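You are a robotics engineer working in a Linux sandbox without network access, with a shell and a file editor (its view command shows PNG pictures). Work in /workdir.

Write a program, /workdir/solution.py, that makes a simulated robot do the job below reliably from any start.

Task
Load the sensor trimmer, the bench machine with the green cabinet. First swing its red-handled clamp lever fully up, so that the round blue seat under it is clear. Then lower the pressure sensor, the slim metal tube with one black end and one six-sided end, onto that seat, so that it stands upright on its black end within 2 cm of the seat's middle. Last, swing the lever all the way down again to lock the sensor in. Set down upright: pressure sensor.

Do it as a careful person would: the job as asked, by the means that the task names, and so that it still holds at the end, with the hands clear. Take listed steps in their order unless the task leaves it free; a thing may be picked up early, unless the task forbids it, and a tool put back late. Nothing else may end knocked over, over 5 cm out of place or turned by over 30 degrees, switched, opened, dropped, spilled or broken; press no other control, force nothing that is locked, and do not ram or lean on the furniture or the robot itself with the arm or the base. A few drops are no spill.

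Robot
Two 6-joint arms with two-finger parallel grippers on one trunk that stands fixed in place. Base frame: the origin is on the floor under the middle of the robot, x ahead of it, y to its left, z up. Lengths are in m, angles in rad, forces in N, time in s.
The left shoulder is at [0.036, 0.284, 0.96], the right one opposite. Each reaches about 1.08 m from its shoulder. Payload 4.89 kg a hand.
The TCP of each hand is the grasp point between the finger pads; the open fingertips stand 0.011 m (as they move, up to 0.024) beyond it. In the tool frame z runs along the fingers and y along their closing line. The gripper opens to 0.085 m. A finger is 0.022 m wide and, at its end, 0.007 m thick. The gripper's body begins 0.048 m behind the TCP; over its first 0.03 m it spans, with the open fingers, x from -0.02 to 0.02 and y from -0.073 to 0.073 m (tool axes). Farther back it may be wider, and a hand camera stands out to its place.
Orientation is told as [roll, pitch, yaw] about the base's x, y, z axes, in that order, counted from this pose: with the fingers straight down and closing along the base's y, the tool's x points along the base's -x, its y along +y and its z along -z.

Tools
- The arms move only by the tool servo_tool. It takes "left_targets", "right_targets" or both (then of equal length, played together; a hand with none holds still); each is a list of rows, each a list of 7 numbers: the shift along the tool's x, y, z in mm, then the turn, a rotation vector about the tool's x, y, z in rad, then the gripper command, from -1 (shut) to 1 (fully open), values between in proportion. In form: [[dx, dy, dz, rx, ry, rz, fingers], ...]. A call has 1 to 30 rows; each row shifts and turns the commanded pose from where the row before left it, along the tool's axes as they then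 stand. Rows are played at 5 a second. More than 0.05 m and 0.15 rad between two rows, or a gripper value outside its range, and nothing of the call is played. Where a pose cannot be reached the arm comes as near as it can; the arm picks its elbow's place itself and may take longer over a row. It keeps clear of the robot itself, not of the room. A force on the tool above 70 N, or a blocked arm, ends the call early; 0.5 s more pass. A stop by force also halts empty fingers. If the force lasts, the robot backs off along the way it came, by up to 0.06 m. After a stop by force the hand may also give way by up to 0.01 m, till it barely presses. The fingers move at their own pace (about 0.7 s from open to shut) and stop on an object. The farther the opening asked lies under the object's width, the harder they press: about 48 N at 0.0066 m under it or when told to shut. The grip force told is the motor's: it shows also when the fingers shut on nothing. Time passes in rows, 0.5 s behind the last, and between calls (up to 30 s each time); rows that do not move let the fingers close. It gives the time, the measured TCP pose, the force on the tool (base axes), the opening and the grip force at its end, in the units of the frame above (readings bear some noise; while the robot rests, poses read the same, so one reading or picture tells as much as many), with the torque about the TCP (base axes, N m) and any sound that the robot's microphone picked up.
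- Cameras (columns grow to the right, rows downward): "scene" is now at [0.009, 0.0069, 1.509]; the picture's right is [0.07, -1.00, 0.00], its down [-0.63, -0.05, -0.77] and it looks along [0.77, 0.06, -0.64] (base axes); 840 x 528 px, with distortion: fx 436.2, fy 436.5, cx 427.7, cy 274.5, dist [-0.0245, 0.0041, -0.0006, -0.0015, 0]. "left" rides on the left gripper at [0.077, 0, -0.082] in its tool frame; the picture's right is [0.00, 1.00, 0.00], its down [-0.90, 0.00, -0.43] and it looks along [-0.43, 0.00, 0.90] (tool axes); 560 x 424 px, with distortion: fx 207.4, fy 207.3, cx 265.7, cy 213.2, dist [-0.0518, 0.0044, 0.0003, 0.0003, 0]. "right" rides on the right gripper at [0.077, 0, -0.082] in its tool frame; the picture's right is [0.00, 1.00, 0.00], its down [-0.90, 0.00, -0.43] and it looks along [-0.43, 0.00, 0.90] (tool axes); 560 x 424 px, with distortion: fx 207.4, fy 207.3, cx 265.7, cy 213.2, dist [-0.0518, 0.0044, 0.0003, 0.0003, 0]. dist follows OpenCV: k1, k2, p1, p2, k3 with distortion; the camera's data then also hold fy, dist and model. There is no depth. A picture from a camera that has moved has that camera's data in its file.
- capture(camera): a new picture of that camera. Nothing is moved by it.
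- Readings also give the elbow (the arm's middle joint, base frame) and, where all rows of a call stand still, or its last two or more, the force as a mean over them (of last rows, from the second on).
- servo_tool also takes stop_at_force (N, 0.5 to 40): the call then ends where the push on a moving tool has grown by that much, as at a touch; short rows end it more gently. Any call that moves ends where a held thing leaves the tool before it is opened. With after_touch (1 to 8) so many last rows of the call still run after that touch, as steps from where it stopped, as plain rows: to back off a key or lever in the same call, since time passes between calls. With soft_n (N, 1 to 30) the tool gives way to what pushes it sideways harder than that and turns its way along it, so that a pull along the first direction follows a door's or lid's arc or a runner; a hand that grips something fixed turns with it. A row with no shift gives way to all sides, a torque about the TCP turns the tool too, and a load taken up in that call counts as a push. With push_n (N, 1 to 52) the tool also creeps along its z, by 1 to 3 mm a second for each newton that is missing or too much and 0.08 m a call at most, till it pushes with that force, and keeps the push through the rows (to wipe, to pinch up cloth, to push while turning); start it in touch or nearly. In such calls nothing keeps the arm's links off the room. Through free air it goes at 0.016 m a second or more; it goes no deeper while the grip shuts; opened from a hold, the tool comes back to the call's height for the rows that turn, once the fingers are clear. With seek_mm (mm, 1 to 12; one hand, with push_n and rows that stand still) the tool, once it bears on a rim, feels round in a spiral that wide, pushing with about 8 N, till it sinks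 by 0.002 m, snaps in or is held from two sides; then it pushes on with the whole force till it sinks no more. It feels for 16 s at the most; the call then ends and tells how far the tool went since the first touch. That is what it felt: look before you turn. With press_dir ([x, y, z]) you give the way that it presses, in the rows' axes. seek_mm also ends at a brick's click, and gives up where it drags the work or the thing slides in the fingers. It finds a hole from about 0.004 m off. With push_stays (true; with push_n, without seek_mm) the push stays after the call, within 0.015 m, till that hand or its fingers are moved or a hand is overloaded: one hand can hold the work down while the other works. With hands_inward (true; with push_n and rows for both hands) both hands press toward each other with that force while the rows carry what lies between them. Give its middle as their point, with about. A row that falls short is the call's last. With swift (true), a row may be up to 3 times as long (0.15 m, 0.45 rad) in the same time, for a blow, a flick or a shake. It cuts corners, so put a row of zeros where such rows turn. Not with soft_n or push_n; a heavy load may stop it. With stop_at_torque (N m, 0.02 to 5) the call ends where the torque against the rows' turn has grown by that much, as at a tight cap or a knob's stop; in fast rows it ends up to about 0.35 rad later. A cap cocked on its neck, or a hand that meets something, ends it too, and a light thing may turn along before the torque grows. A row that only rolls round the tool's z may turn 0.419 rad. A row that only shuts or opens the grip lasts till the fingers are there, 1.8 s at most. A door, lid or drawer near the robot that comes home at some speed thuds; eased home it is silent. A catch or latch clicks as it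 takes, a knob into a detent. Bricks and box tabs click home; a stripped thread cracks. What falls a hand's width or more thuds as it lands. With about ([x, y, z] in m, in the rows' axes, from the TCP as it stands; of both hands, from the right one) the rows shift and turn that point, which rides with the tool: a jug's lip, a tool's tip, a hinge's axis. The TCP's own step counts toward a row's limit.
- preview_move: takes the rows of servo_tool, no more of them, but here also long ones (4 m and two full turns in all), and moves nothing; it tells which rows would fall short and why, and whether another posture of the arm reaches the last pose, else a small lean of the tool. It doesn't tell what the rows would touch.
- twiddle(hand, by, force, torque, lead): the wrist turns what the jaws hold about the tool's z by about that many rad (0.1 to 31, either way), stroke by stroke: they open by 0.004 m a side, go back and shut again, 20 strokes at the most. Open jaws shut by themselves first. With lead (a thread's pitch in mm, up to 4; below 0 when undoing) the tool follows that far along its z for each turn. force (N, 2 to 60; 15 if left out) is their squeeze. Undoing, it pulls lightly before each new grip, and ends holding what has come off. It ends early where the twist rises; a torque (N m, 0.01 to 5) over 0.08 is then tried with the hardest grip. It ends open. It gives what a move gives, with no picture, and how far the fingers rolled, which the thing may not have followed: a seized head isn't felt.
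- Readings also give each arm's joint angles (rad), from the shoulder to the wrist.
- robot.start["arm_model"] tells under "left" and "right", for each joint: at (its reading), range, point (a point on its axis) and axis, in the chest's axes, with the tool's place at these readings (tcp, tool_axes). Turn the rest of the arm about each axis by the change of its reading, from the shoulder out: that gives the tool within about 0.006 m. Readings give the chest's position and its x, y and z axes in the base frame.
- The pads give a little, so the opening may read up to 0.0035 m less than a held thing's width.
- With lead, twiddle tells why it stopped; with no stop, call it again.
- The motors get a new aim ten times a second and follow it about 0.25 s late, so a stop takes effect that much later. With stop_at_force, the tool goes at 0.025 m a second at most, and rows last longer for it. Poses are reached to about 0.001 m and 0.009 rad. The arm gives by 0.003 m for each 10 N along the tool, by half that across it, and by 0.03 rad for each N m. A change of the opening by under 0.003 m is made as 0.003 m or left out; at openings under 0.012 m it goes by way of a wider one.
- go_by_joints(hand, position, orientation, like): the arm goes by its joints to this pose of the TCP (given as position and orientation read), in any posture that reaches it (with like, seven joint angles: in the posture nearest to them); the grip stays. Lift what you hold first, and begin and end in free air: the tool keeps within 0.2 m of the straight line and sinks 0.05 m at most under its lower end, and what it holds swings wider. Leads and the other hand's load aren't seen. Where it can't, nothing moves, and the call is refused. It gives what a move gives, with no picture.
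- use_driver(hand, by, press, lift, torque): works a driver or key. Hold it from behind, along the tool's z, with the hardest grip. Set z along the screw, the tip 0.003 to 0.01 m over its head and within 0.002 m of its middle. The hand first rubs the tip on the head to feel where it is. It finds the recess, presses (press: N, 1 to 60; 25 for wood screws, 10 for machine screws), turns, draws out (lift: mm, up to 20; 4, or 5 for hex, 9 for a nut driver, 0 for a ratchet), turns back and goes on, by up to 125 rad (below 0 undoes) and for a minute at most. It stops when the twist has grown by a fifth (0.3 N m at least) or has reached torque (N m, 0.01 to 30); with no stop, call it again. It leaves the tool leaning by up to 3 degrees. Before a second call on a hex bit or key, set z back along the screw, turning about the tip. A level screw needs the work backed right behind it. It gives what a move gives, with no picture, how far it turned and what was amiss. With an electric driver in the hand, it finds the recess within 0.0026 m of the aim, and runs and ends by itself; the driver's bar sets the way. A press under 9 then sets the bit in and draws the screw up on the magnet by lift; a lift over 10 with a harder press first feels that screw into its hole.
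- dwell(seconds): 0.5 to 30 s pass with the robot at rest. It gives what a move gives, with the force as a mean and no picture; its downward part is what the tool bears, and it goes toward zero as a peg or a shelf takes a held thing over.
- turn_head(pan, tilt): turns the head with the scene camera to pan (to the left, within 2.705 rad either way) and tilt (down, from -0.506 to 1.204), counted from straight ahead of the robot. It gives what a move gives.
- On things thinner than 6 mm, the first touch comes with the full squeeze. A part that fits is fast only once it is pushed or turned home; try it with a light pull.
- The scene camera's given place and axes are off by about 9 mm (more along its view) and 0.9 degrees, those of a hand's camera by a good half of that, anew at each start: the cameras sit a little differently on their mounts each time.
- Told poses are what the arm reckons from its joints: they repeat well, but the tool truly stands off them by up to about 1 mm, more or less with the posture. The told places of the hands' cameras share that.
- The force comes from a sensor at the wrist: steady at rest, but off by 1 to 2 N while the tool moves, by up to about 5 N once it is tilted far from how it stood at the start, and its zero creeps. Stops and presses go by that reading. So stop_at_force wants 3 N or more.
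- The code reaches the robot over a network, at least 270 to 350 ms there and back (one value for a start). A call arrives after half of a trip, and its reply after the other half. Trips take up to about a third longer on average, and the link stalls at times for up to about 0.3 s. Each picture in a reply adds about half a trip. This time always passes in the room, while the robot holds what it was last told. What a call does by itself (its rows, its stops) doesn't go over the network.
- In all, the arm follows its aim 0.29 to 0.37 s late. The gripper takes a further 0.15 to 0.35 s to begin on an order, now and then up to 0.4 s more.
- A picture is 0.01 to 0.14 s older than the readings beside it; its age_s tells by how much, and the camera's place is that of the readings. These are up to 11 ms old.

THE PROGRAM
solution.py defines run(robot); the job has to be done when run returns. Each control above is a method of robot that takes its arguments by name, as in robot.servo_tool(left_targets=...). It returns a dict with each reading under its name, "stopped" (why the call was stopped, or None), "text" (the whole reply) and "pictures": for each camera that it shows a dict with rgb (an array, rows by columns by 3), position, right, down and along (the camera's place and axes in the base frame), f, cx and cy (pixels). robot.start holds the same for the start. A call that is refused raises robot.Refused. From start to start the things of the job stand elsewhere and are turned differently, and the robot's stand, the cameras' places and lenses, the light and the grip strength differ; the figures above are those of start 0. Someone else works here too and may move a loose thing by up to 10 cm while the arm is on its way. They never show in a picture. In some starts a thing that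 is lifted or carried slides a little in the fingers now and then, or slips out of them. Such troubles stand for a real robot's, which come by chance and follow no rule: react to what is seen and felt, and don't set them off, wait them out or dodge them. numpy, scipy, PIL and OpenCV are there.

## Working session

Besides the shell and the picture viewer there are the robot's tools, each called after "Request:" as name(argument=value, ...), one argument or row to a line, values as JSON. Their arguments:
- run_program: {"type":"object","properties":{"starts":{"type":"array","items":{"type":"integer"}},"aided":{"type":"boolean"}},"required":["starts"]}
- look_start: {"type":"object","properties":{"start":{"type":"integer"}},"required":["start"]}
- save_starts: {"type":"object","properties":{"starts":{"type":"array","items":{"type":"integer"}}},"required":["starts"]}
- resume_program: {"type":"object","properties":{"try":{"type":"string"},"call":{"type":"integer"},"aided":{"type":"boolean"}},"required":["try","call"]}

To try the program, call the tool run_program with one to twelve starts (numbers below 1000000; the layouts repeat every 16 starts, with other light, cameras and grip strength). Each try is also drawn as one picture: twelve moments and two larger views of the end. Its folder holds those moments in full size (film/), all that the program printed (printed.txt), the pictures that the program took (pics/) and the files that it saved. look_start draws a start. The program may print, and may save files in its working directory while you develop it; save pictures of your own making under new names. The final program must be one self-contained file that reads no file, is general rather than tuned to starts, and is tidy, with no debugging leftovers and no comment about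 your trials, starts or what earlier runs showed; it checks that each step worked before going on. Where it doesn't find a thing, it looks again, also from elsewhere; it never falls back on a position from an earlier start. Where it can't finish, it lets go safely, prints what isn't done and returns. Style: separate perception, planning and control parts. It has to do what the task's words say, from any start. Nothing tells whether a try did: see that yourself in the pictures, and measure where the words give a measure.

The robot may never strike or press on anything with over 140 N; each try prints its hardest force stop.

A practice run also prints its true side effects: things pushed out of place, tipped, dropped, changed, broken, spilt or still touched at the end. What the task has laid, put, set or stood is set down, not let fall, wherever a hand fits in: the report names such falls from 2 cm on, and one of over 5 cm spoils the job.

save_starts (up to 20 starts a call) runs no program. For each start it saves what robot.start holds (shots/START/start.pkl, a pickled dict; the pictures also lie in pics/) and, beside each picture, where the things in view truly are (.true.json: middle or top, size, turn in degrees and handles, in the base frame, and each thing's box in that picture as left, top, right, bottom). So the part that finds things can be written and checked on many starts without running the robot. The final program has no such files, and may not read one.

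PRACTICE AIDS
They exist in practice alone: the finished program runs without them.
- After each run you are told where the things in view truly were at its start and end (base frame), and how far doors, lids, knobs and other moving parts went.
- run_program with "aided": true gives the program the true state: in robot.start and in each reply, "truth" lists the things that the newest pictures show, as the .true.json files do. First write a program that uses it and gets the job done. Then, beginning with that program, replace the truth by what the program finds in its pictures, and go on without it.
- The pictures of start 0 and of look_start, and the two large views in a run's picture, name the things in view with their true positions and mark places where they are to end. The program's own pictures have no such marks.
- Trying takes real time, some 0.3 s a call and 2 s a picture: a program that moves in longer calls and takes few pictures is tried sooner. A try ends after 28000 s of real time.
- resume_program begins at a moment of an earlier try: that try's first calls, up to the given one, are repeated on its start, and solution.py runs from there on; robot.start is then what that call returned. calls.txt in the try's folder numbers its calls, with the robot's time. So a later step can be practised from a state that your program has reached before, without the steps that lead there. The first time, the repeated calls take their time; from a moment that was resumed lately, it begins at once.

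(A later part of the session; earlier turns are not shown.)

Request:
run_program(
  starts=[500,501,502,503,504,505,506,507],
)

```text
start 500: the program ran to its end; ended at 206 s after 116 calls; force stops 0; side effects: none; picture: runs/033_start500/film.png
truly, at the start (base frame, m): sensor trimmer clamp lever middle [0.816, 0.016, 0.947], turned to -0.0 degrees (shut 0.0, open 88.0); pressure sensor middle [0.58, 0.076, 0.853], turned -78.0 degrees; sensor trimmer nest top [0.84, 0.016, 0.85], turned 0.0 degrees
truly, at the end (base frame, m): sensor trimmer clamp lever middle [0.816, 0.016, 0.947], turned to 0.0 degrees (shut 0.0, open 88.0); pressure sensor middle [0.839, 0.016, 0.883], turned -77.0 degrees; sensor trimmer nest top [0.84, 0.016, 0.85], turned 0.0 degrees; tray for passed parts middle [0.69, -0.52, 0.845], turned -90.0 degrees
truly, parts that move: sensor trimmer clamp lever turns from 0 (shut) to 88 (open) degrees: -0 at the start, -0 to 88 on the way, 0 at the end; capacitor meter start button slides from 0 (shut) to 5 (open) mm: -0 at the start, -0 to -0 on the way, -0 at the end; capacitor meter discharge button slides from 0 (shut) to 5 (open) mm: -0 at the start, -0 to -0 on the way, -0 at the end; sensor trimmer start button slides from 0 (shut) to 5 (open) mm: -0 at the start, -0 to -0 on the way, -0 at the end; sensor trimmer trim switch turns from 0 (shut) to 90 (open) degrees: 0 at the start, 0 to 0 on the way, 0 at the end; sensor trimmer power switch turns from 0 (shut) to 90 (open) degrees: -0 at the start, -0 to -0 on the way, -0 at the end; capacitor meter power switch turns from 0 (shut) to 90 (open) degrees: -0 at the start, -0 to -0 on the way, -0 at the end
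Done: the sensor stands on the seat and the lever is down.

start 501: the program ran to its end; ended at 248 s after 176 calls; force stops 0; side effects: none; picture: runs/033_start501/film.png
truly, at the start (base frame, m): sensor trimmer clamp lever middle [0.816, 0.016, 0.947], turned to -0.0 degrees (shut 0.0, open 88.0); pressure sensor middle [0.568, -0.341, 0.853], turned 172.0 degrees; sensor trimmer nest top [0.84, 0.016, 0.85], turned 0.0 degrees
truly, at the end (base frame, m): sensor trimmer clamp lever middle [0.816, 0.016, 0.948], turned to 0.2 degrees (shut 0.0, open 88.0); pressure sensor middle [0.84, 0.013, 0.883], turned -118.0 degrees; sensor trimmer nest top [0.84, 0.016, 0.85], turned 0.0 degrees; tray for passed parts middle [0.69, -0.52, 0.845], turned -90.0 degrees
truly, parts that move: sensor trimmer clamp lever turns from 0 (shut) to 88 (open) degrees: -0 at the start, -0 to 88 on the way, 0.2 at the end; capacitor meter start button slides from 0 (shut) to 5 (open) mm: -0 at the start, -0 to -0 on the way, -0 at the end; capacitor meter discharge button slides from 0 (shut) to 5 (open) mm: -0 at the start, -0 to -0 on the way, -0 at the end; sensor trimmer start button slides from 0 (shut) to 5 (open) mm: -0 at the start, -0 to -0 on the way, -0 at the end; sensor trimmer trim switch turns from 0 (shut) to 90 (open) degrees: 0 at the start, 0 to 0 on the way, 0 at the end; sensor trimmer power switch turns from 0 (shut) to 90 (open) degrees: -0 at the start, -0 to -0 on the way, -0 at the end; capacitor meter power switch turns from 0 (shut) to 90 (open) degrees: -0 at the start, -0 to -0 on the way, -0 at the end; electrical bench sensors drawer slides from 0 (shut) to 363 (open) mm: 0 at the start, 0 to 0 on the way, 0 at the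 end
Done: the sensor stands on the seat and the lever is down.

start 502: the program ran to its end; ended at 225 s after 121 calls; force stops 0; side effects: none; picture: runs/033_start502/film.png
truly, at the start (base frame, m): sensor trimmer clamp lever middle [0.866, -0.034, 0.947], turned to -0.0 degrees (shut 0.0, open 88.0); pressure sensor middle [0.614, -0.282, 0.853], turned 4.0 degrees; sensor trimmer nest top [0.89, -0.034, 0.85], turned 0.0 degrees; motor capacitor middle [0.64, 0.264, 0.86], turned -90.0 degrees
truly, at the end (base frame, m): sensor trimmer clamp lever middle [0.866, -0.034, 0.947], turned to 0.0 degrees (shut 0.0, open 88.0); pressure sensor middle [0.89, -0.036, 0.883], turned 4.0 degrees; sensor trimmer nest top [0.89, -0.034, 0.85], turned 0.0 degrees
truly, parts that move: sensor trimmer clamp lever turns from 0 (shut) to 88 (open) degrees: -0 at the start, -0 to 88 on the way, 0 at the end; capacitor meter start button slides from 0 (shut) to 5 (open) mm: -0 at the start, -0 to -0 on the way, -0 at the end; capacitor meter discharge button slides from 0 (shut) to 5 (open) mm: -0 at the start, -0 to -0 on the way, -0 at the end; sensor trimmer start button slides from 0 (shut) to 5 (open) mm: -0 at the start, -0 to -0 on the way, -0 at the end; sensor trimmer trim switch turns from 0 (shut) to 90 (open) degrees: 0 at the start, 0 to 0 on the way, 0 at the end; sensor trimmer power switch turns from 0 (shut) to 90 (open) degrees: -0 at the start, -0 to -0 on the way, -0 at the end; capacitor meter power switch turns from 0 (shut) to 90 (open) degrees: -0 at the start, -0 to -0 on the way, -0 at the end; electrical bench sensors drawer slides from 0 (shut) to 363 (open) mm: 0 at the start, 0 to 0 on the way, 0 at the end
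Done: the sensor stands on the seat and the lever is down.

start 503: the program ran to its end; ended at 218 s after 118 calls; force stops 0; side effects: none; picture: runs/033_start503/film.png
truly, at the start (base frame, m): sensor trimmer clamp lever middle [0.866, 0.016, 0.947], turned to -0.0 degrees (shut 0.0, open 88.0); pressure sensor middle [0.615, -0.202, 0.853], turned 55.0 degrees; sensor trimmer nest top [0.89, 0.016, 0.85], turned 0.0 degrees
truly, at the end (base frame, m): sensor trimmer clamp lever middle [0.866, 0.016, 0.948], turned to 0.2 degrees (shut 0.0, open 88.0); pressure sensor middle [0.893, 0.013, 0.883], turned 56.0 degrees; sensor trimmer nest top [0.89, 0.016, 0.85], turned 0.0 degrees; tray for passed parts middle [0.74, -0.52, 0.845], turned -90.0 degrees
truly, parts that move: sensor trimmer clamp lever turns from 0 (shut) to 88 (open) degrees: -0 at the start, -0 to 88 on the way, 0.2 at the end; capacitor meter start button slides from 0 (shut) to 5 (open) mm: -0 at the start, -0 to -0 on the way, -0 at the end; capacitor meter discharge button slides from 0 (shut) to 5 (open) mm: -0 at the start, -0 to -0 on the way, -0 at the end; sensor trimmer start button slides from 0 (shut) to 5 (open) mm: -0 at the start, -0 to -0 on the way, -0 at the end; sensor trimmer trim switch turns from 0 (shut) to 90 (open) degrees: 0 at the start, 0 to 0 on the way, 0 at the end; sensor trimmer power switch turns from 0 (shut) to 90 (open) degrees: -0 at the start, -0 to -0 on the way, -0 at the end; capacitor meter power switch turns from 0 (shut) to 90 (open) degrees: -0 at the start, -0 to -0 on the way, -0 at the end; electrical bench sensors drawer slides from 0 (shut) to 363 (open) mm: 0 at the start, 0 to 0 on the way, 0 at the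 end
Done: the sensor stands on the seat and the lever is down.

start 504: the program ran to its end; ended at 221 s after 118 calls; force stops 0; side effects: none; picture: runs/033_start504/film.png
truly, at the start (base frame, m): sensor trimmer clamp lever middle [0.866, 0.016, 0.947], turned to -0.0 degrees (shut 0.0, open 88.0); pressure sensor middle [0.683, -0.16, 0.853], turned 39.0 degrees; sensor trimmer nest top [0.89, 0.016, 0.85], turned 0.0 degrees
truly, at the end (base frame, m): sensor trimmer clamp lever middle [0.866, 0.016, 0.948], turned to 0.2 degrees (shut 0.0, open 88.0); pressure sensor middle [0.893, 0.015, 0.883], turned 39.0 degrees; sensor trimmer nest top [0.89, 0.016, 0.85], turned 0.0 degrees; tray for passed parts middle [0.74, -0.52, 0.845], turned -90.0 degrees
truly, parts that move: sensor trimmer clamp lever turns from 0 (shut) to 88 (open) degrees: -0 at the start, -0 to 88 on the way, 0.2 at the end; capacitor meter start button slides from 0 (shut) to 5 (open) mm: -0 at the start, -0 to -0 on the way, -0 at the end; capacitor meter discharge button slides from 0 (shut) to 5 (open) mm: -0 at the start, -0 to -0 on the way, -0 at the end; sensor trimmer start button slides from 0 (shut) to 5 (open) mm: -0 at the start, -0 to -0 on the way, -0 at the end; sensor trimmer trim switch turns from 0 (shut) to 90 (open) degrees: 0 at the start, 0 to 0 on the way, 0 at the end; sensor trimmer power switch turns from 0 (shut) to 90 (open) degrees: 0 at the start, 0 to 0 on the way, 0 at the end; capacitor meter power switch turns from 0 (shut) to 90 (open) degrees: -0 at the start, -0 to -0 on the way, -0 at the end; electrical bench sensors drawer slides from 0 (shut) to 363 (open) mm: 0 at the start, 0 to 0 on the way, 0 at the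 end
Done: the sensor stands on the seat and the lever is down.

start 505: the program ran to its end; ended at 222 s after 124 calls; force stops 0; side effects: none; picture: runs/033_start505/film.png
truly, at the start (base frame, m): sensor trimmer clamp lever middle [0.816, 0.066, 0.947], turned to -0.0 degrees (shut 0.0, open 88.0); pressure sensor middle [0.538, 0.193, 0.853], turned 63.0 degrees; sensor trimmer nest top [0.84, 0.066, 0.85], turned 0.0 degrees
truly, at the end (base frame, m): sensor trimmer clamp lever middle [0.816, 0.066, 0.947], turned to 0.0 degrees (shut 0.0, open 88.0); pressure sensor middle [0.842, 0.064, 0.883], turned 64.0 degrees; sensor trimmer nest top [0.84, 0.066, 0.85], turned 0.0 degrees; motor capacitor middle [0.622, 0.48, 0.86], turned -90.0 degrees; motor capacitor middle [0.622, 0.55, 0.86], turned -90.0 degrees; capacitor meter discharge button middle [0.73, 0.41, 0.849], slid to -0.0 (shut 0.0, open 0.005); capacitor meter start button middle [0.73, 0.345, 0.849], slid to -0.0 (shut 0.0, open 0.005)
truly, parts that move: sensor trimmer clamp lever turns from 0 (shut) to 88 (open) degrees: -0 at the start, -0 to 88 on the way, 0 at the end; capacitor meter start button slides from 0 (shut) to 5 (open) mm: -0 at the start, -0 to -0 on the way, -0 at the end; capacitor meter discharge button slides from 0 (shut) to 5 (open) mm: -0 at the start, -0 to -0 on the way, -0 at the end; sensor trimmer start button slides from 0 (shut) to 5 (open) mm: -0 at the start, -0 to -0 on the way, -0 at the end; sensor trimmer trim switch turns from 0 (shut) to 90 (open) degrees: 0 at the start, 0 to 0 on the way, 0 at the end; sensor trimmer power switch turns from 0 (shut) to 90 (open) degrees: -0 at the start, -0 to -0 on the way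, -0 at the end; capacitor meter power switch turns from 0 (shut) to 90 (open) degrees: -0 at the start, -0 to -0 on the way, -0 at the end
Done: the sensor stands on the seat and the lever is down.

start 506: the program ran to its end; ended at 234 s after 140 calls; force stops 0; side effects: none; picture: runs/033_start506/film.png
truly, at the start (base frame, m): sensor trimmer clamp lever middle [0.816, 0.066, 0.947], turned to -0.0 degrees (shut 0.0, open 88.0); pressure sensor middle [0.638, -0.094, 0.853], turned 155.0 degrees; sensor trimmer nest top [0.84, 0.066, 0.85], turned 0.0 degrees; sensor trimmer start button middle [0.73, -0.175, 0.849], slid to -0.0 (shut 0.0, open 0.005); motor capacitor middle [0.59, 0.4, 0.86], turned -90.0 degrees
truly, at the end (base frame, m): sensor trimmer clamp lever middle [0.816, 0.066, 0.948], turned to 0.2 degrees (shut 0.0, open 88.0); pressure sensor middle [0.841, 0.066, 0.883], turned 158.0 degrees; sensor trimmer nest top [0.84, 0.066, 0.85], turned 0.0 degrees; motor capacitor middle [0.59, 0.47, 0.86], turned -90.0 degrees; motor capacitor middle [0.59, 0.4, 0.86], turned -90.0 degrees; capacitor meter discharge button middle [0.73, 0.41, 0.849], slid to -0.0 (shut 0.0, open 0.005); capacitor meter start button middle [0.73, 0.345, 0.849], slid to -0.0 (shut 0.0, open 0.005)
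truly, parts that move: sensor trimmer clamp lever turns from 0 (shut) to 88 (open) degrees: -0 at the start, -0 to 88 on the way, 0.2 at the end; sensor trimmer start button slides from 0 (shut) to 5 (open) mm: -0 at the start, -0 to -0 on the way, -0 at the end; capacitor meter start button slides from 0 (shut) to 5 (open) mm: -0 at the start, -0 to -0 on the way, -0 at the end; capacitor meter discharge button slides from 0 (shut) to 5 (open) mm: -0 at the start, -0 to -0 on the way, -0 at the end; sensor trimmer trim switch turns from 0 (shut) to 90 (open) degrees: 0 at the start, 0 to 0 on the way, 0 at the end; sensor trimmer power switch turns from 0 (shut) to 90 (open) degrees: -0 at the start, -0 to -0 on the way, -0 at the end; capacitor meter power switch turns from 0 (shut) to 90 (open) degrees: -0 at the start, -0 to -0 on the way, -0 at the end; electrical bench sensors drawer slides from 0 (shut) to 363 (open) mm: 0 at the start, 0 to 0 on the way, 0 at the end
Done: the sensor stands on the seat and the lever is down.

start 507: the program ran to its end; ended at 226 s after 118 calls; force stops 0; side effects: none; picture: runs/033_start507/film.png
truly, at the start (base frame, m): sensor trimmer clamp lever middle [0.866, 0.066, 0.947], turned to -0.0 degrees (shut 0.0, open 88.0); pressure sensor middle [0.602, -0.168, 0.853], turned -24.0 degrees; sensor trimmer nest top [0.89, 0.066, 0.85], turned 0.0 degrees
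truly, at the end (base frame, m): sensor trimmer clamp lever middle [0.866, 0.066, 0.947], turned to 0.0 degrees (shut 0.0, open 88.0); pressure sensor middle [0.891, 0.065, 0.883], turned -24.0 degrees; sensor trimmer nest top [0.89, 0.066, 0.85], turned 0.0 degrees; motor capacitor middle [0.64, 0.41, 0.86], turned -90.0 degrees; motor capacitor middle [0.64, 0.34, 0.86], turned -90.0 degrees
truly, parts that move: sensor trimmer clamp lever turns from 0 (shut) to 88 (open) degrees: -0 at the start, -0 to 88 on the way, 0 at the end; capacitor meter start button slides from 0 (shut) to 5 (open) mm: -0 at the start, -0 to -0 on the way, -0 at the end; capacitor meter discharge button slides from 0 (shut) to 5 (open) mm: -0 at the start, -0 to -0 on the way, -0 at the end; sensor trimmer start button slides from 0 (shut) to 5 (open) mm: -0 at the start, -0 to -0 on the way, -0 at the end; sensor trimmer trim switch turns from 0 (shut) to 90 (open) degrees: 0 at the start, 0 to 0 on the way, 0 at the end; sensor trimmer power switch turns from 0 (shut) to 90 (open) degrees: -0 at the start, -0 to -0 on the way, -0 at the end; capacitor meter power switch turns from 0 (shut) to 90 (open) degrees: -0 at the start, -0 to -0 on the way, -0 at the end; electrical bench sensors drawer slides from 0 (shut) to 363 (open) mm: 0 at the start, 0 to 0 on the way, 0 at the end
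Done: the sensor stands on the seat and the lever is down.
```

Request:
run_program(
  starts=[508,509,510,511,512,513,514,515],
)

```text
start 508: the program ran to its end; ended at 208 s after 113 calls; force stops 0; side effects: none; picture: runs/034_start508/film.png
truly, at the start (base frame, m): sensor trimmer clamp lever middle [0.816, 0.066, 0.947], turned to -0.0 degrees (shut 0.0, open 88.0); pressure sensor middle [0.536, -0.008, 0.853], turned 163.0 degrees; sensor trimmer nest top [0.84, 0.066, 0.85], turned 0.0 degrees
truly, at the end (base frame, m): sensor trimmer clamp lever middle [0.816, 0.066, 0.948], turned to 0.2 degrees (shut 0.0, open 88.0); pressure sensor middle [0.842, 0.066, 0.883], turned 159.0 degrees; sensor trimmer nest top [0.84, 0.066, 0.85], turned 0.0 degrees; motor capacitor middle [0.59, 0.539, 0.86], turned -90.0 degrees; motor capacitor middle [0.59, 0.609, 0.86], turned -90.0 degrees; capacitor meter discharge button middle [0.73, 0.41, 0.849], slid to -0.0 (shut 0.0, open 0.005); capacitor meter start button middle [0.73, 0.345, 0.849], slid to -0.0 (shut 0.0, open 0.005)
truly, parts that move: sensor trimmer clamp lever turns from 0 (shut) to 88 (open) degrees: -0 at the start, -0 to 88 on the way, 0.2 at the end; capacitor meter start button slides from 0 (shut) to 5 (open) mm: -0 at the start, -0 to -0 on the way, -0 at the end; capacitor meter discharge button slides from 0 (shut) to 5 (open) mm: -0 at the start, -0 to -0 on the way, -0 at the end; sensor trimmer start button slides from 0 (shut) to 5 (open) mm: -0 at the start, -0 to -0 on the way, -0 at the end; sensor trimmer trim switch turns from 0 (shut) to 90 (open) degrees: 0 at the start, 0 to 0 on the way, 0 at the end; sensor trimmer power switch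 turns from 0 (shut) to 90 (open) degrees: -0 at the start, -0 to -0 on the way, -0 at the end; capacitor meter power switch turns from 0 (shut) to 90 (open) degrees: -0 at the start, -0 to -0 on the way, -0 at the end
Done: the sensor stands on the seat and the lever is down.

start 509: the program ran to its end; ended at 203 s after 109 calls; force stops 0; side effects: none; picture: runs/034_start509/film.png
truly, at the start (base frame, m): sensor trimmer clamp lever middle [0.866, -0.034, 0.947], turned to -0.0 degrees (shut 0.0, open 88.0); pressure sensor middle [0.615, -0.095, 0.853], turned 0.0 degrees; sensor trimmer nest top [0.89, -0.034, 0.85], turned 0.0 degrees
truly, at the end (base frame, m): sensor trimmer clamp lever middle [0.866, -0.034, 0.947], turned to 0.0 degrees (shut 0.0, open 88.0); pressure sensor middle [0.89, -0.036, 0.883], turned -1.0 degrees; sensor trimmer nest top [0.89, -0.034, 0.85], turned 0.0 degrees
truly, parts that move: sensor trimmer clamp lever turns from 0 (shut) to 88 (open) degrees: -0 at the start, -0 to 88 on the way, 0 at the end; capacitor meter start button slides from 0 (shut) to 5 (open) mm: -0 at the start, -0 to -0 on the way, -0 at the end; capacitor meter discharge button slides from 0 (shut) to 5 (open) mm: -0 at the start, -0 to -0 on the way, -0 at the end; sensor trimmer start button slides from 0 (shut) to 5 (open) mm: -0 at the start, -0 to -0 on the way, -0 at the end; sensor trimmer trim switch turns from 0 (shut) to 90 (open) degrees: 0 at the start, 0 to 0 on the way, 0 at the end; sensor trimmer power switch turns from 0 (shut) to 90 (open) degrees: -0 at the start, -0 to -0 on the way, -0 at the end; capacitor meter power switch turns from 0 (shut) to 90 (open) degrees: -0 at the start, -0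 to -0 on the way, -0 at the end
Done: the sensor stands on the seat and the lever is down.

start 510: the program ran to its end; ended at 233 s after 139 calls; force stops 0; side effects: none; picture: runs/034_start510/film.png
truly, at the start (base frame, m): sensor trimmer clamp lever middle [0.816, 0.016, 0.947], turned to -0.0 degrees (shut 0.0, open 88.0); pressure sensor middle [0.64, -0.113, 0.853], turned -22.0 degrees; sensor trimmer nest top [0.84, 0.016, 0.85], turned 0.0 degrees; motor capacitor middle [0.59, 0.26, 0.86], turned -90.0 degrees; motor capacitor middle [0.59, 0.33, 0.86], turned -90.0 degrees
truly, at the end (base frame, m): sensor trimmer clamp lever middle [0.816, 0.016, 0.948], turned to 0.2 degrees (shut 0.0, open 88.0); pressure sensor middle [0.84, 0.016, 0.883], turned -21.0 degrees; sensor trimmer nest top [0.84, 0.016, 0.85], turned 0.0 degrees; tray for passed parts middle [0.69, -0.52, 0.845], turned -90.0 degrees
truly, parts that move: sensor trimmer clamp lever turns from 0 (shut) to 88 (open) degrees: -0 at the start, -0 to 88 on the way, 0.2 at the end; capacitor meter start button slides from 0 (shut) to 5 (open) mm: -0 at the start, -0 to -0 on the way, -0 at the end; capacitor meter discharge button slides from 0 (shut) to 5 (open) mm: -0 at the start, -0 to -0 on the way, -0 at the end; sensor trimmer start button slides from 0 (shut) to 5 (open) mm: -0 at the start, -0 to -0 on the way, -0 at the end; sensor trimmer trim switch turns from 0 (shut) to 90 (open) degrees: 0 at the start, 0 to 0 on the way, 0 at the end; sensor trimmer power switch turns from 0 (shut) to 90 (open) degrees: -0 at the start, -0 to -0 on the way, -0 at the end; capacitor meter power switch turns from 0 (shut) to 90 (open) degrees: -0 at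 the start, -0 to -0 on the way, -0 at the end; electrical bench sensors drawer slides from 0 (shut) to 363 (open) mm: 0 at the start, 0 to 0 on the way, 0 at the end
Done: the sensor stands on the seat and the lever is down.

start 511: the program ran to its end; ended at 205 s after 107 calls; force stops 0; side effects: none; picture: runs/034_start511/film.png
truly, at the start (base frame, m): sensor trimmer clamp lever middle [0.866, 0.066, 0.947], turned to -0.0 degrees (shut 0.0, open 88.0); pressure sensor middle [0.704, 0.067, 0.853], turned 109.0 degrees; sensor trimmer nest top [0.89, 0.066, 0.85], turned 0.0 degrees
truly, at the end (base frame, m): sensor trimmer clamp lever middle [0.866, 0.066, 0.948], turned to 0.2 degrees (shut 0.0, open 88.0); pressure sensor middle [0.891, 0.066, 0.883], turned 110.0 degrees; sensor trimmer nest top [0.89, 0.066, 0.85], turned 0.0 degrees; motor capacitor middle [0.64, 0.405, 0.86], turned -90.0 degrees; motor capacitor middle [0.64, 0.335, 0.86], turned -90.0 degrees
truly, parts that move: sensor trimmer clamp lever turns from 0 (shut) to 88 (open) degrees: -0 at the start, -0 to 88 on the way, 0.2 at the end; capacitor meter start button slides from 0 (shut) to 5 (open) mm: -0 at the start, -0 to -0 on the way, -0 at the end; capacitor meter discharge button slides from 0 (shut) to 5 (open) mm: -0 at the start, -0 to -0 on the way, -0 at the end; sensor trimmer start button slides from 0 (shut) to 5 (open) mm: -0 at the start, -0 to -0 on the way, -0 at the end; sensor trimmer trim switch turns from 0 (shut) to 90 (open) degrees: 0 at the start, 0 to 0 on the way, 0 at the end; sensor trimmer power switch turns from 0 (shut) to 90 (open) degrees: -0 at the start, -0 to -0 on the way, -0 at the end; capacitor meter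 power switch turns from 0 (shut) to 90 (open) degrees: -0 at the start, -0 to -0 on the way, -0 at the end
Done: the sensor stands on the seat and the lever is down.

start 512: the program ran to its end; ended at 206 s after 114 calls; force stops 0; side effects: none; picture: runs/034_start512/film.png
truly, at the start (base frame, m): sensor trimmer clamp lever middle [0.816, -0.034, 0.947], turned to -0.0 degrees (shut 0.0, open 88.0); pressure sensor middle [0.583, 0.172, 0.853], turned -113.0 degrees; sensor trimmer nest top [0.84, -0.034, 0.85], turned 0.0 degrees; motor capacitor middle [0.552, 0.38, 0.86], turned -90.0 degrees
truly, at the end (base frame, m): sensor trimmer clamp lever middle [0.816, -0.034, 0.947], turned to 0.0 degrees (shut 0.0, open 88.0); pressure sensor middle [0.844, -0.035, 0.883], turned -114.0 degrees; sensor trimmer nest top [0.84, -0.034, 0.85], turned 0.0 degrees; motor capacitor middle [0.552, 0.45, 0.86], turned -90.0 degrees; motor capacitor middle [0.552, 0.38, 0.86], turned -90.0 degrees; tray for passed parts middle [0.69, -0.57, 0.845], turned -90.0 degrees
truly, parts that move: sensor trimmer clamp lever turns from 0 (shut) to 88 (open) degrees: -0 at the start, -0 to 88 on the way, 0 at the end; capacitor meter start button slides from 0 (shut) to 5 (open) mm: -0 at the start, -0 to -0 on the way, -0 at the end; capacitor meter discharge button slides from 0 (shut) to 5 (open) mm: -0 at the start, -0 to -0 on the way, -0 at the end; sensor trimmer start button slides from 0 (shut) to 5 (open) mm: -0 at the start, -0 to -0 on the way, -0 at the end; sensor trimmer trim switch turns from 0 (shut) to 90 (open) degrees: 0 at the start, 0 to 0 on the way, 0 at the end; sensor trimmer power switch turns from 0 (shut) to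 90 (open) degrees: -0 at the start, -0 to -0 on the way, -0 at the end; capacitor meter power switch turns from 0 (shut) to 90 (open) degrees: -0 at the start, -0 to -0 on the way, -0 at the end; electrical bench capacitors drawer slides from 0 (shut) to 363 (open) mm: 0 at the start, 0 to 0 on the way, 0 at the end
Done: the sensor stands on the seat and the lever is down.

start 513: the program ran to its end; ended at 213 s after 116 calls; force stops 0; side effects: none; picture: runs/034_start513/film.png
truly, at the start (base frame, m): sensor trimmer clamp lever middle [0.866, 0.016, 0.947], turned to -0.0 degrees (shut 0.0, open 88.0); pressure sensor middle [0.645, -0.185, 0.853], turned 103.0 degrees; sensor trimmer nest top [0.89, 0.016, 0.85], turned 0.0 degrees
truly, at the end (base frame, m): sensor trimmer clamp lever middle [0.866, 0.016, 0.947], turned to 0.1 degrees (shut 0.0, open 88.0); pressure sensor middle [0.892, 0.016, 0.883], turned 104.0 degrees; sensor trimmer nest top [0.89, 0.016, 0.85], turned 0.0 degrees; tray for passed parts middle [0.74, -0.52, 0.845], turned -90.0 degrees
truly, parts that move: sensor trimmer clamp lever turns from 0 (shut) to 88 (open) degrees: -0 at the start, -0 to 88 on the way, 0.1 at the end; capacitor meter start button slides from 0 (shut) to 5 (open) mm: -0 at the start, -0 to -0 on the way, -0 at the end; capacitor meter discharge button slides from 0 (shut) to 5 (open) mm: -0 at the start, -0 to -0 on the way, -0 at the end; sensor trimmer start button slides from 0 (shut) to 5 (open) mm: -0 at the start, -0 to -0 on the way, -0 at the end; sensor trimmer trim switch turns from 0 (shut) to 90 (open) degrees: 0 at the start, 0 to 0 on the way, 0 at the end; sensor trimmer power switch turns from 0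 (shut) to 90 (open) degrees: -0 at the start, -0 to -0 on the way, -0 at the end; capacitor meter power switch turns from 0 (shut) to 90 (open) degrees: -0 at the start, -0 to -0 on the way, -0 at the end; electrical bench sensors drawer slides from 0 (shut) to 363 (open) mm: 0 at the start, 0 to 0 on the way, 0 at the end
Done: the sensor stands on the seat and the lever is down.

start 514: the program ran to its end; ended at 197 s after 113 calls; force stops 0; side effects: none; picture: runs/034_start514/film.png
truly, at the start (base frame, m): sensor trimmer clamp lever middle [0.816, 0.016, 0.947], turned to -0.0 degrees (shut 0.0, open 88.0); pressure sensor middle [0.593, 0.049, 0.853], turned -20.0 degrees; sensor trimmer nest top [0.84, 0.016, 0.85], turned 0.0 degrees
truly, at the end (base frame, m): sensor trimmer clamp lever middle [0.816, 0.016, 0.947], turned to 0.0 degrees (shut 0.0, open 88.0); pressure sensor middle [0.842, 0.015, 0.883], turned -20.0 degrees; sensor trimmer nest top [0.84, 0.016, 0.85], turned 0.0 degrees; tray for passed parts middle [0.69, -0.52, 0.845], turned -90.0 degrees; motor capacitor middle [0.549, 0.43, 0.86], turned -90.0 degrees; motor capacitor middle [0.549, 0.5, 0.86], turned -90.0 degrees
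truly, parts that move: sensor trimmer clamp lever turns from 0 (shut) to 88 (open) degrees: -0 at the start, -0 to 88 on the way, 0 at the end; capacitor meter start button slides from 0 (shut) to 5 (open) mm: -0 at the start, -0 to -0 on the way, -0 at the end; capacitor meter discharge button slides from 0 (shut) to 5 (open) mm: -0 at the start, -0 to -0 on the way, -0 at the end; sensor trimmer start button slides from 0 (shut) to 5 (open) mm: -0 at the start, -0 to -0 on the way, -0 at the end; sensor trimmer trim switch turns from 0 (shut) to 90 (open) degrees: 0 at the start, 0 to 0 on the way, 0 at the end; sensor trimmer power switch turns from 0 (shut) to 90 (open) degrees: -0 at the start, -0 to -0 on the way, -0 at the end; capacitor meter power switch turns from 0 (shut) to 90 (open) degrees: -0 at the start, -0 to -0 on the way, -0 at the end
Done: the sensor stands on the seat and the lever is down.

start 515: the program ran to its end; ended at 210 s after 115 calls; force stops 0; side effects: none; picture: runs/034_start515/film.png
truly, at the start (base frame, m): sensor trimmer clamp lever middle [0.866, 0.066, 0.947], turned to -0.0 degrees (shut 0.0, open 88.0); pressure sensor middle [0.611, -0.162, 0.853], turned 108.0 degrees; sensor trimmer nest top [0.89, 0.066, 0.85], turned 0.0 degrees
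truly, at the end (base frame, m): sensor trimmer clamp lever middle [0.866, 0.066, 0.947], turned to 0.0 degrees (shut 0.0, open 88.0); pressure sensor middle [0.891, 0.066, 0.883], turned 112.0 degrees; sensor trimmer nest top [0.89, 0.066, 0.85], turned 0.0 degrees; motor capacitor middle [0.64, 0.454, 0.86], turned -90.0 degrees; motor capacitor middle [0.64, 0.384, 0.86], turned -90.0 degrees
truly, parts that move: sensor trimmer clamp lever turns from 0 (shut) to 88 (open) degrees: -0 at the start, -0 to 88 on the way, 0 at the end; capacitor meter start button slides from 0 (shut) to 5 (open) mm: -0 at the start, -0 to -0 on the way, -0 at the end; capacitor meter discharge button slides from 0 (shut) to 5 (open) mm: -0 at the start, -0 to -0 on the way, -0 at the end; sensor trimmer start button slides from 0 (shut) to 5 (open) mm: -0 at the start, -0 to -0 on the way, -0 at the end; sensor trimmer trim switch turns from 0 (shut) to 90 (open) degrees: 0 at the start, 0 to 0 on the way, 0 at the end; sensor trimmer power switch turns from 0 (shut) to 90 (open) degrees: -0 at the start, -0 to -0 on the way, -0 at the end; capacitor meter power switch turns from 0 (shut) to 90 (open) degrees: -0 at the start, -0 to -0 on the way, -0 at the end; electrical bench sensors drawer slides from 0 (shut) to 363 (open) mm: 0 at the start, 0 to 0 on the way, 0 at the end
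Done: the sensor stands on the seat and the lever is down.
```

```bash
cd /workdir && cmp solution.py dev/old/solution_v5.py && echo final-is-v5 && python - <<'E'
import glob,os
from PIL import Image, ImageDraw
runs=sorted(glob.glob('runs/033_start5*')+glob.glob('runs/034_start5*'))
w,h=200,151
def tile(f,label):
    im=Image.open(f).convert('RGB').crop((130,70,410,282)).resize((w,h)); ImageDraw.Draw(im).text((3,3),label,fill=(255,255,0)); return im
S=Image.new('RGB',(8*w,2*h))
for i,r in enumerate(runs):
    fs=sorted(glob.glob(r+'/pics/*.png')); print(r[-3:],len(fs),end='; ')
    S.paste(tile(fs[-2],r[-3:]),((i%8)*w,(i//8)*h))
S.save('/tmp/ends.png')
w,h=150,113
long=[r for r in runs if r[-3:] in ('501','505','506','510')]
S=Image.new('RGB',(11*w,2*h*len(long)))
for j,r in enumerate(long):
    fs=[f for f in sorted(glob.glob(r+'/pics/*.png')) if int(os.path.basename(f)[:3])>56][:22]
    for i,f in enumerate(fs): S.paste(tile(f,r[-3:]+' '+os.path.basename(f)[:3]),((i%11)*w,(2*j+i//11)*h))
S.save('/tmp/long.png')
E
grep -n -i "start [0-9]\|trial\|debug\|earlier run" solution.py; awk 'length>120' solution.py | wc -l
```

```text
final-is-v5
500 25; 501 26; 502 26; 503 25; 504 25; 505 26; 506 31; 507 25; 508 24; 509 22; 510 31; 511 22; 512 24; 513 25; 514 23; 515 25; 0
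```

View /tmp/ends.png

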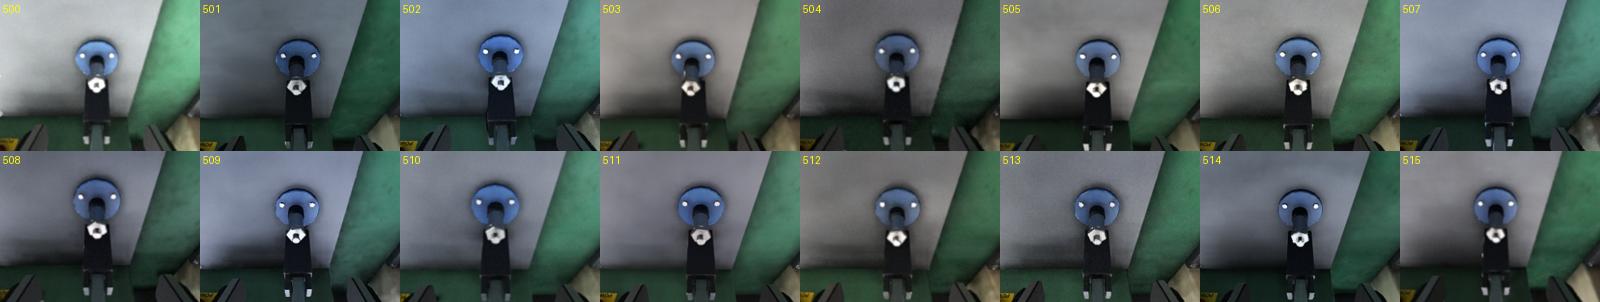

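View /tmp/long.png

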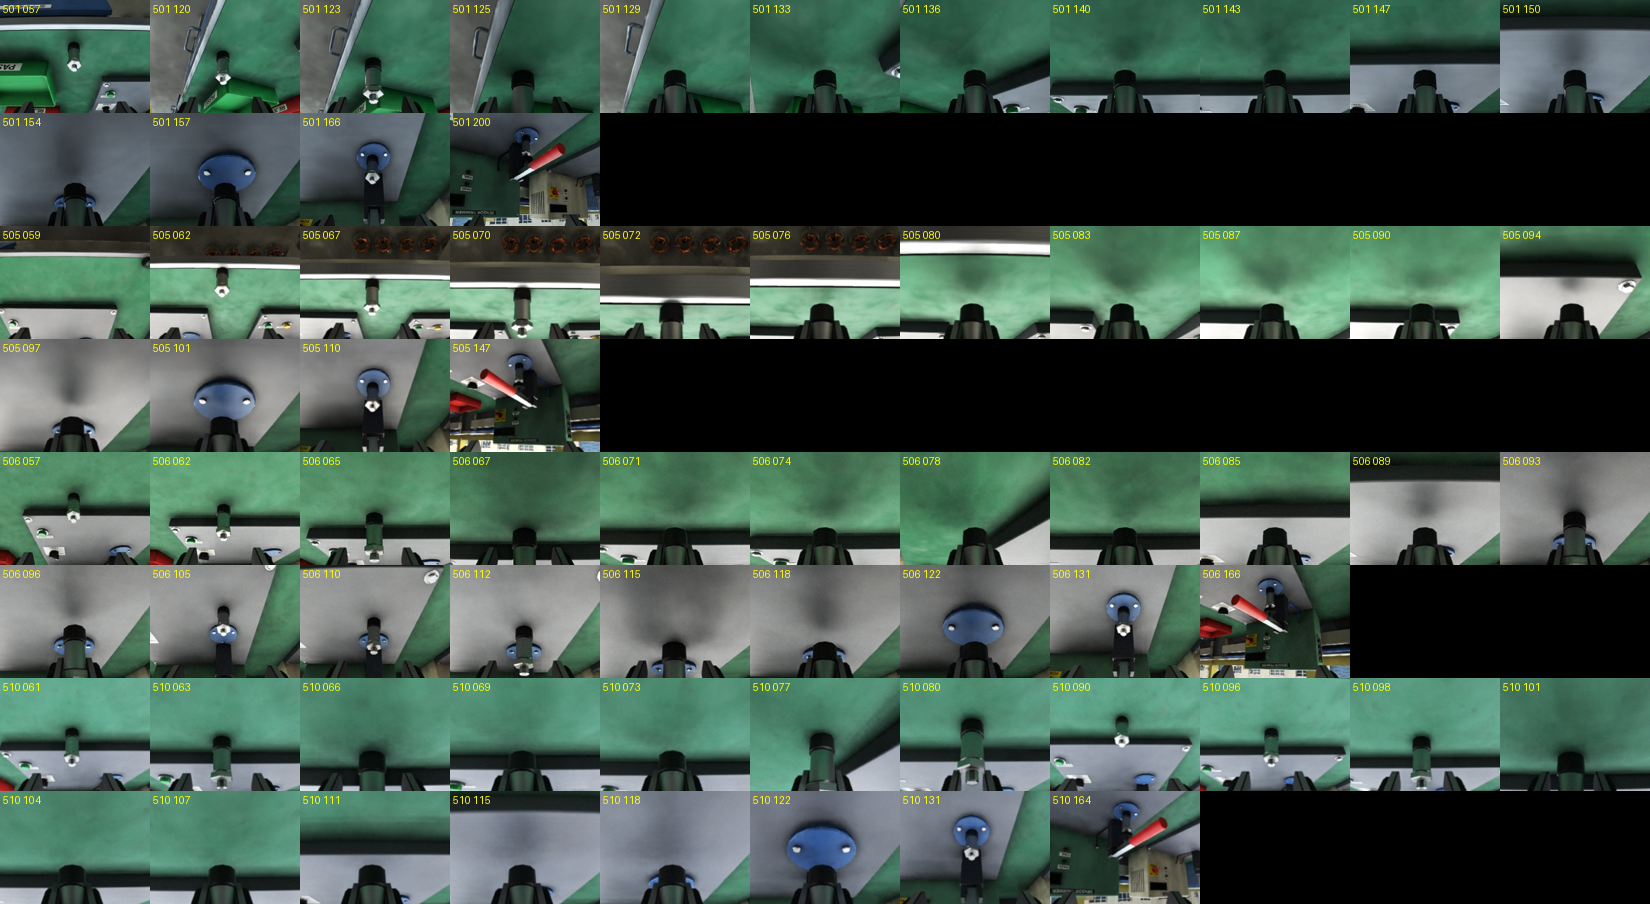

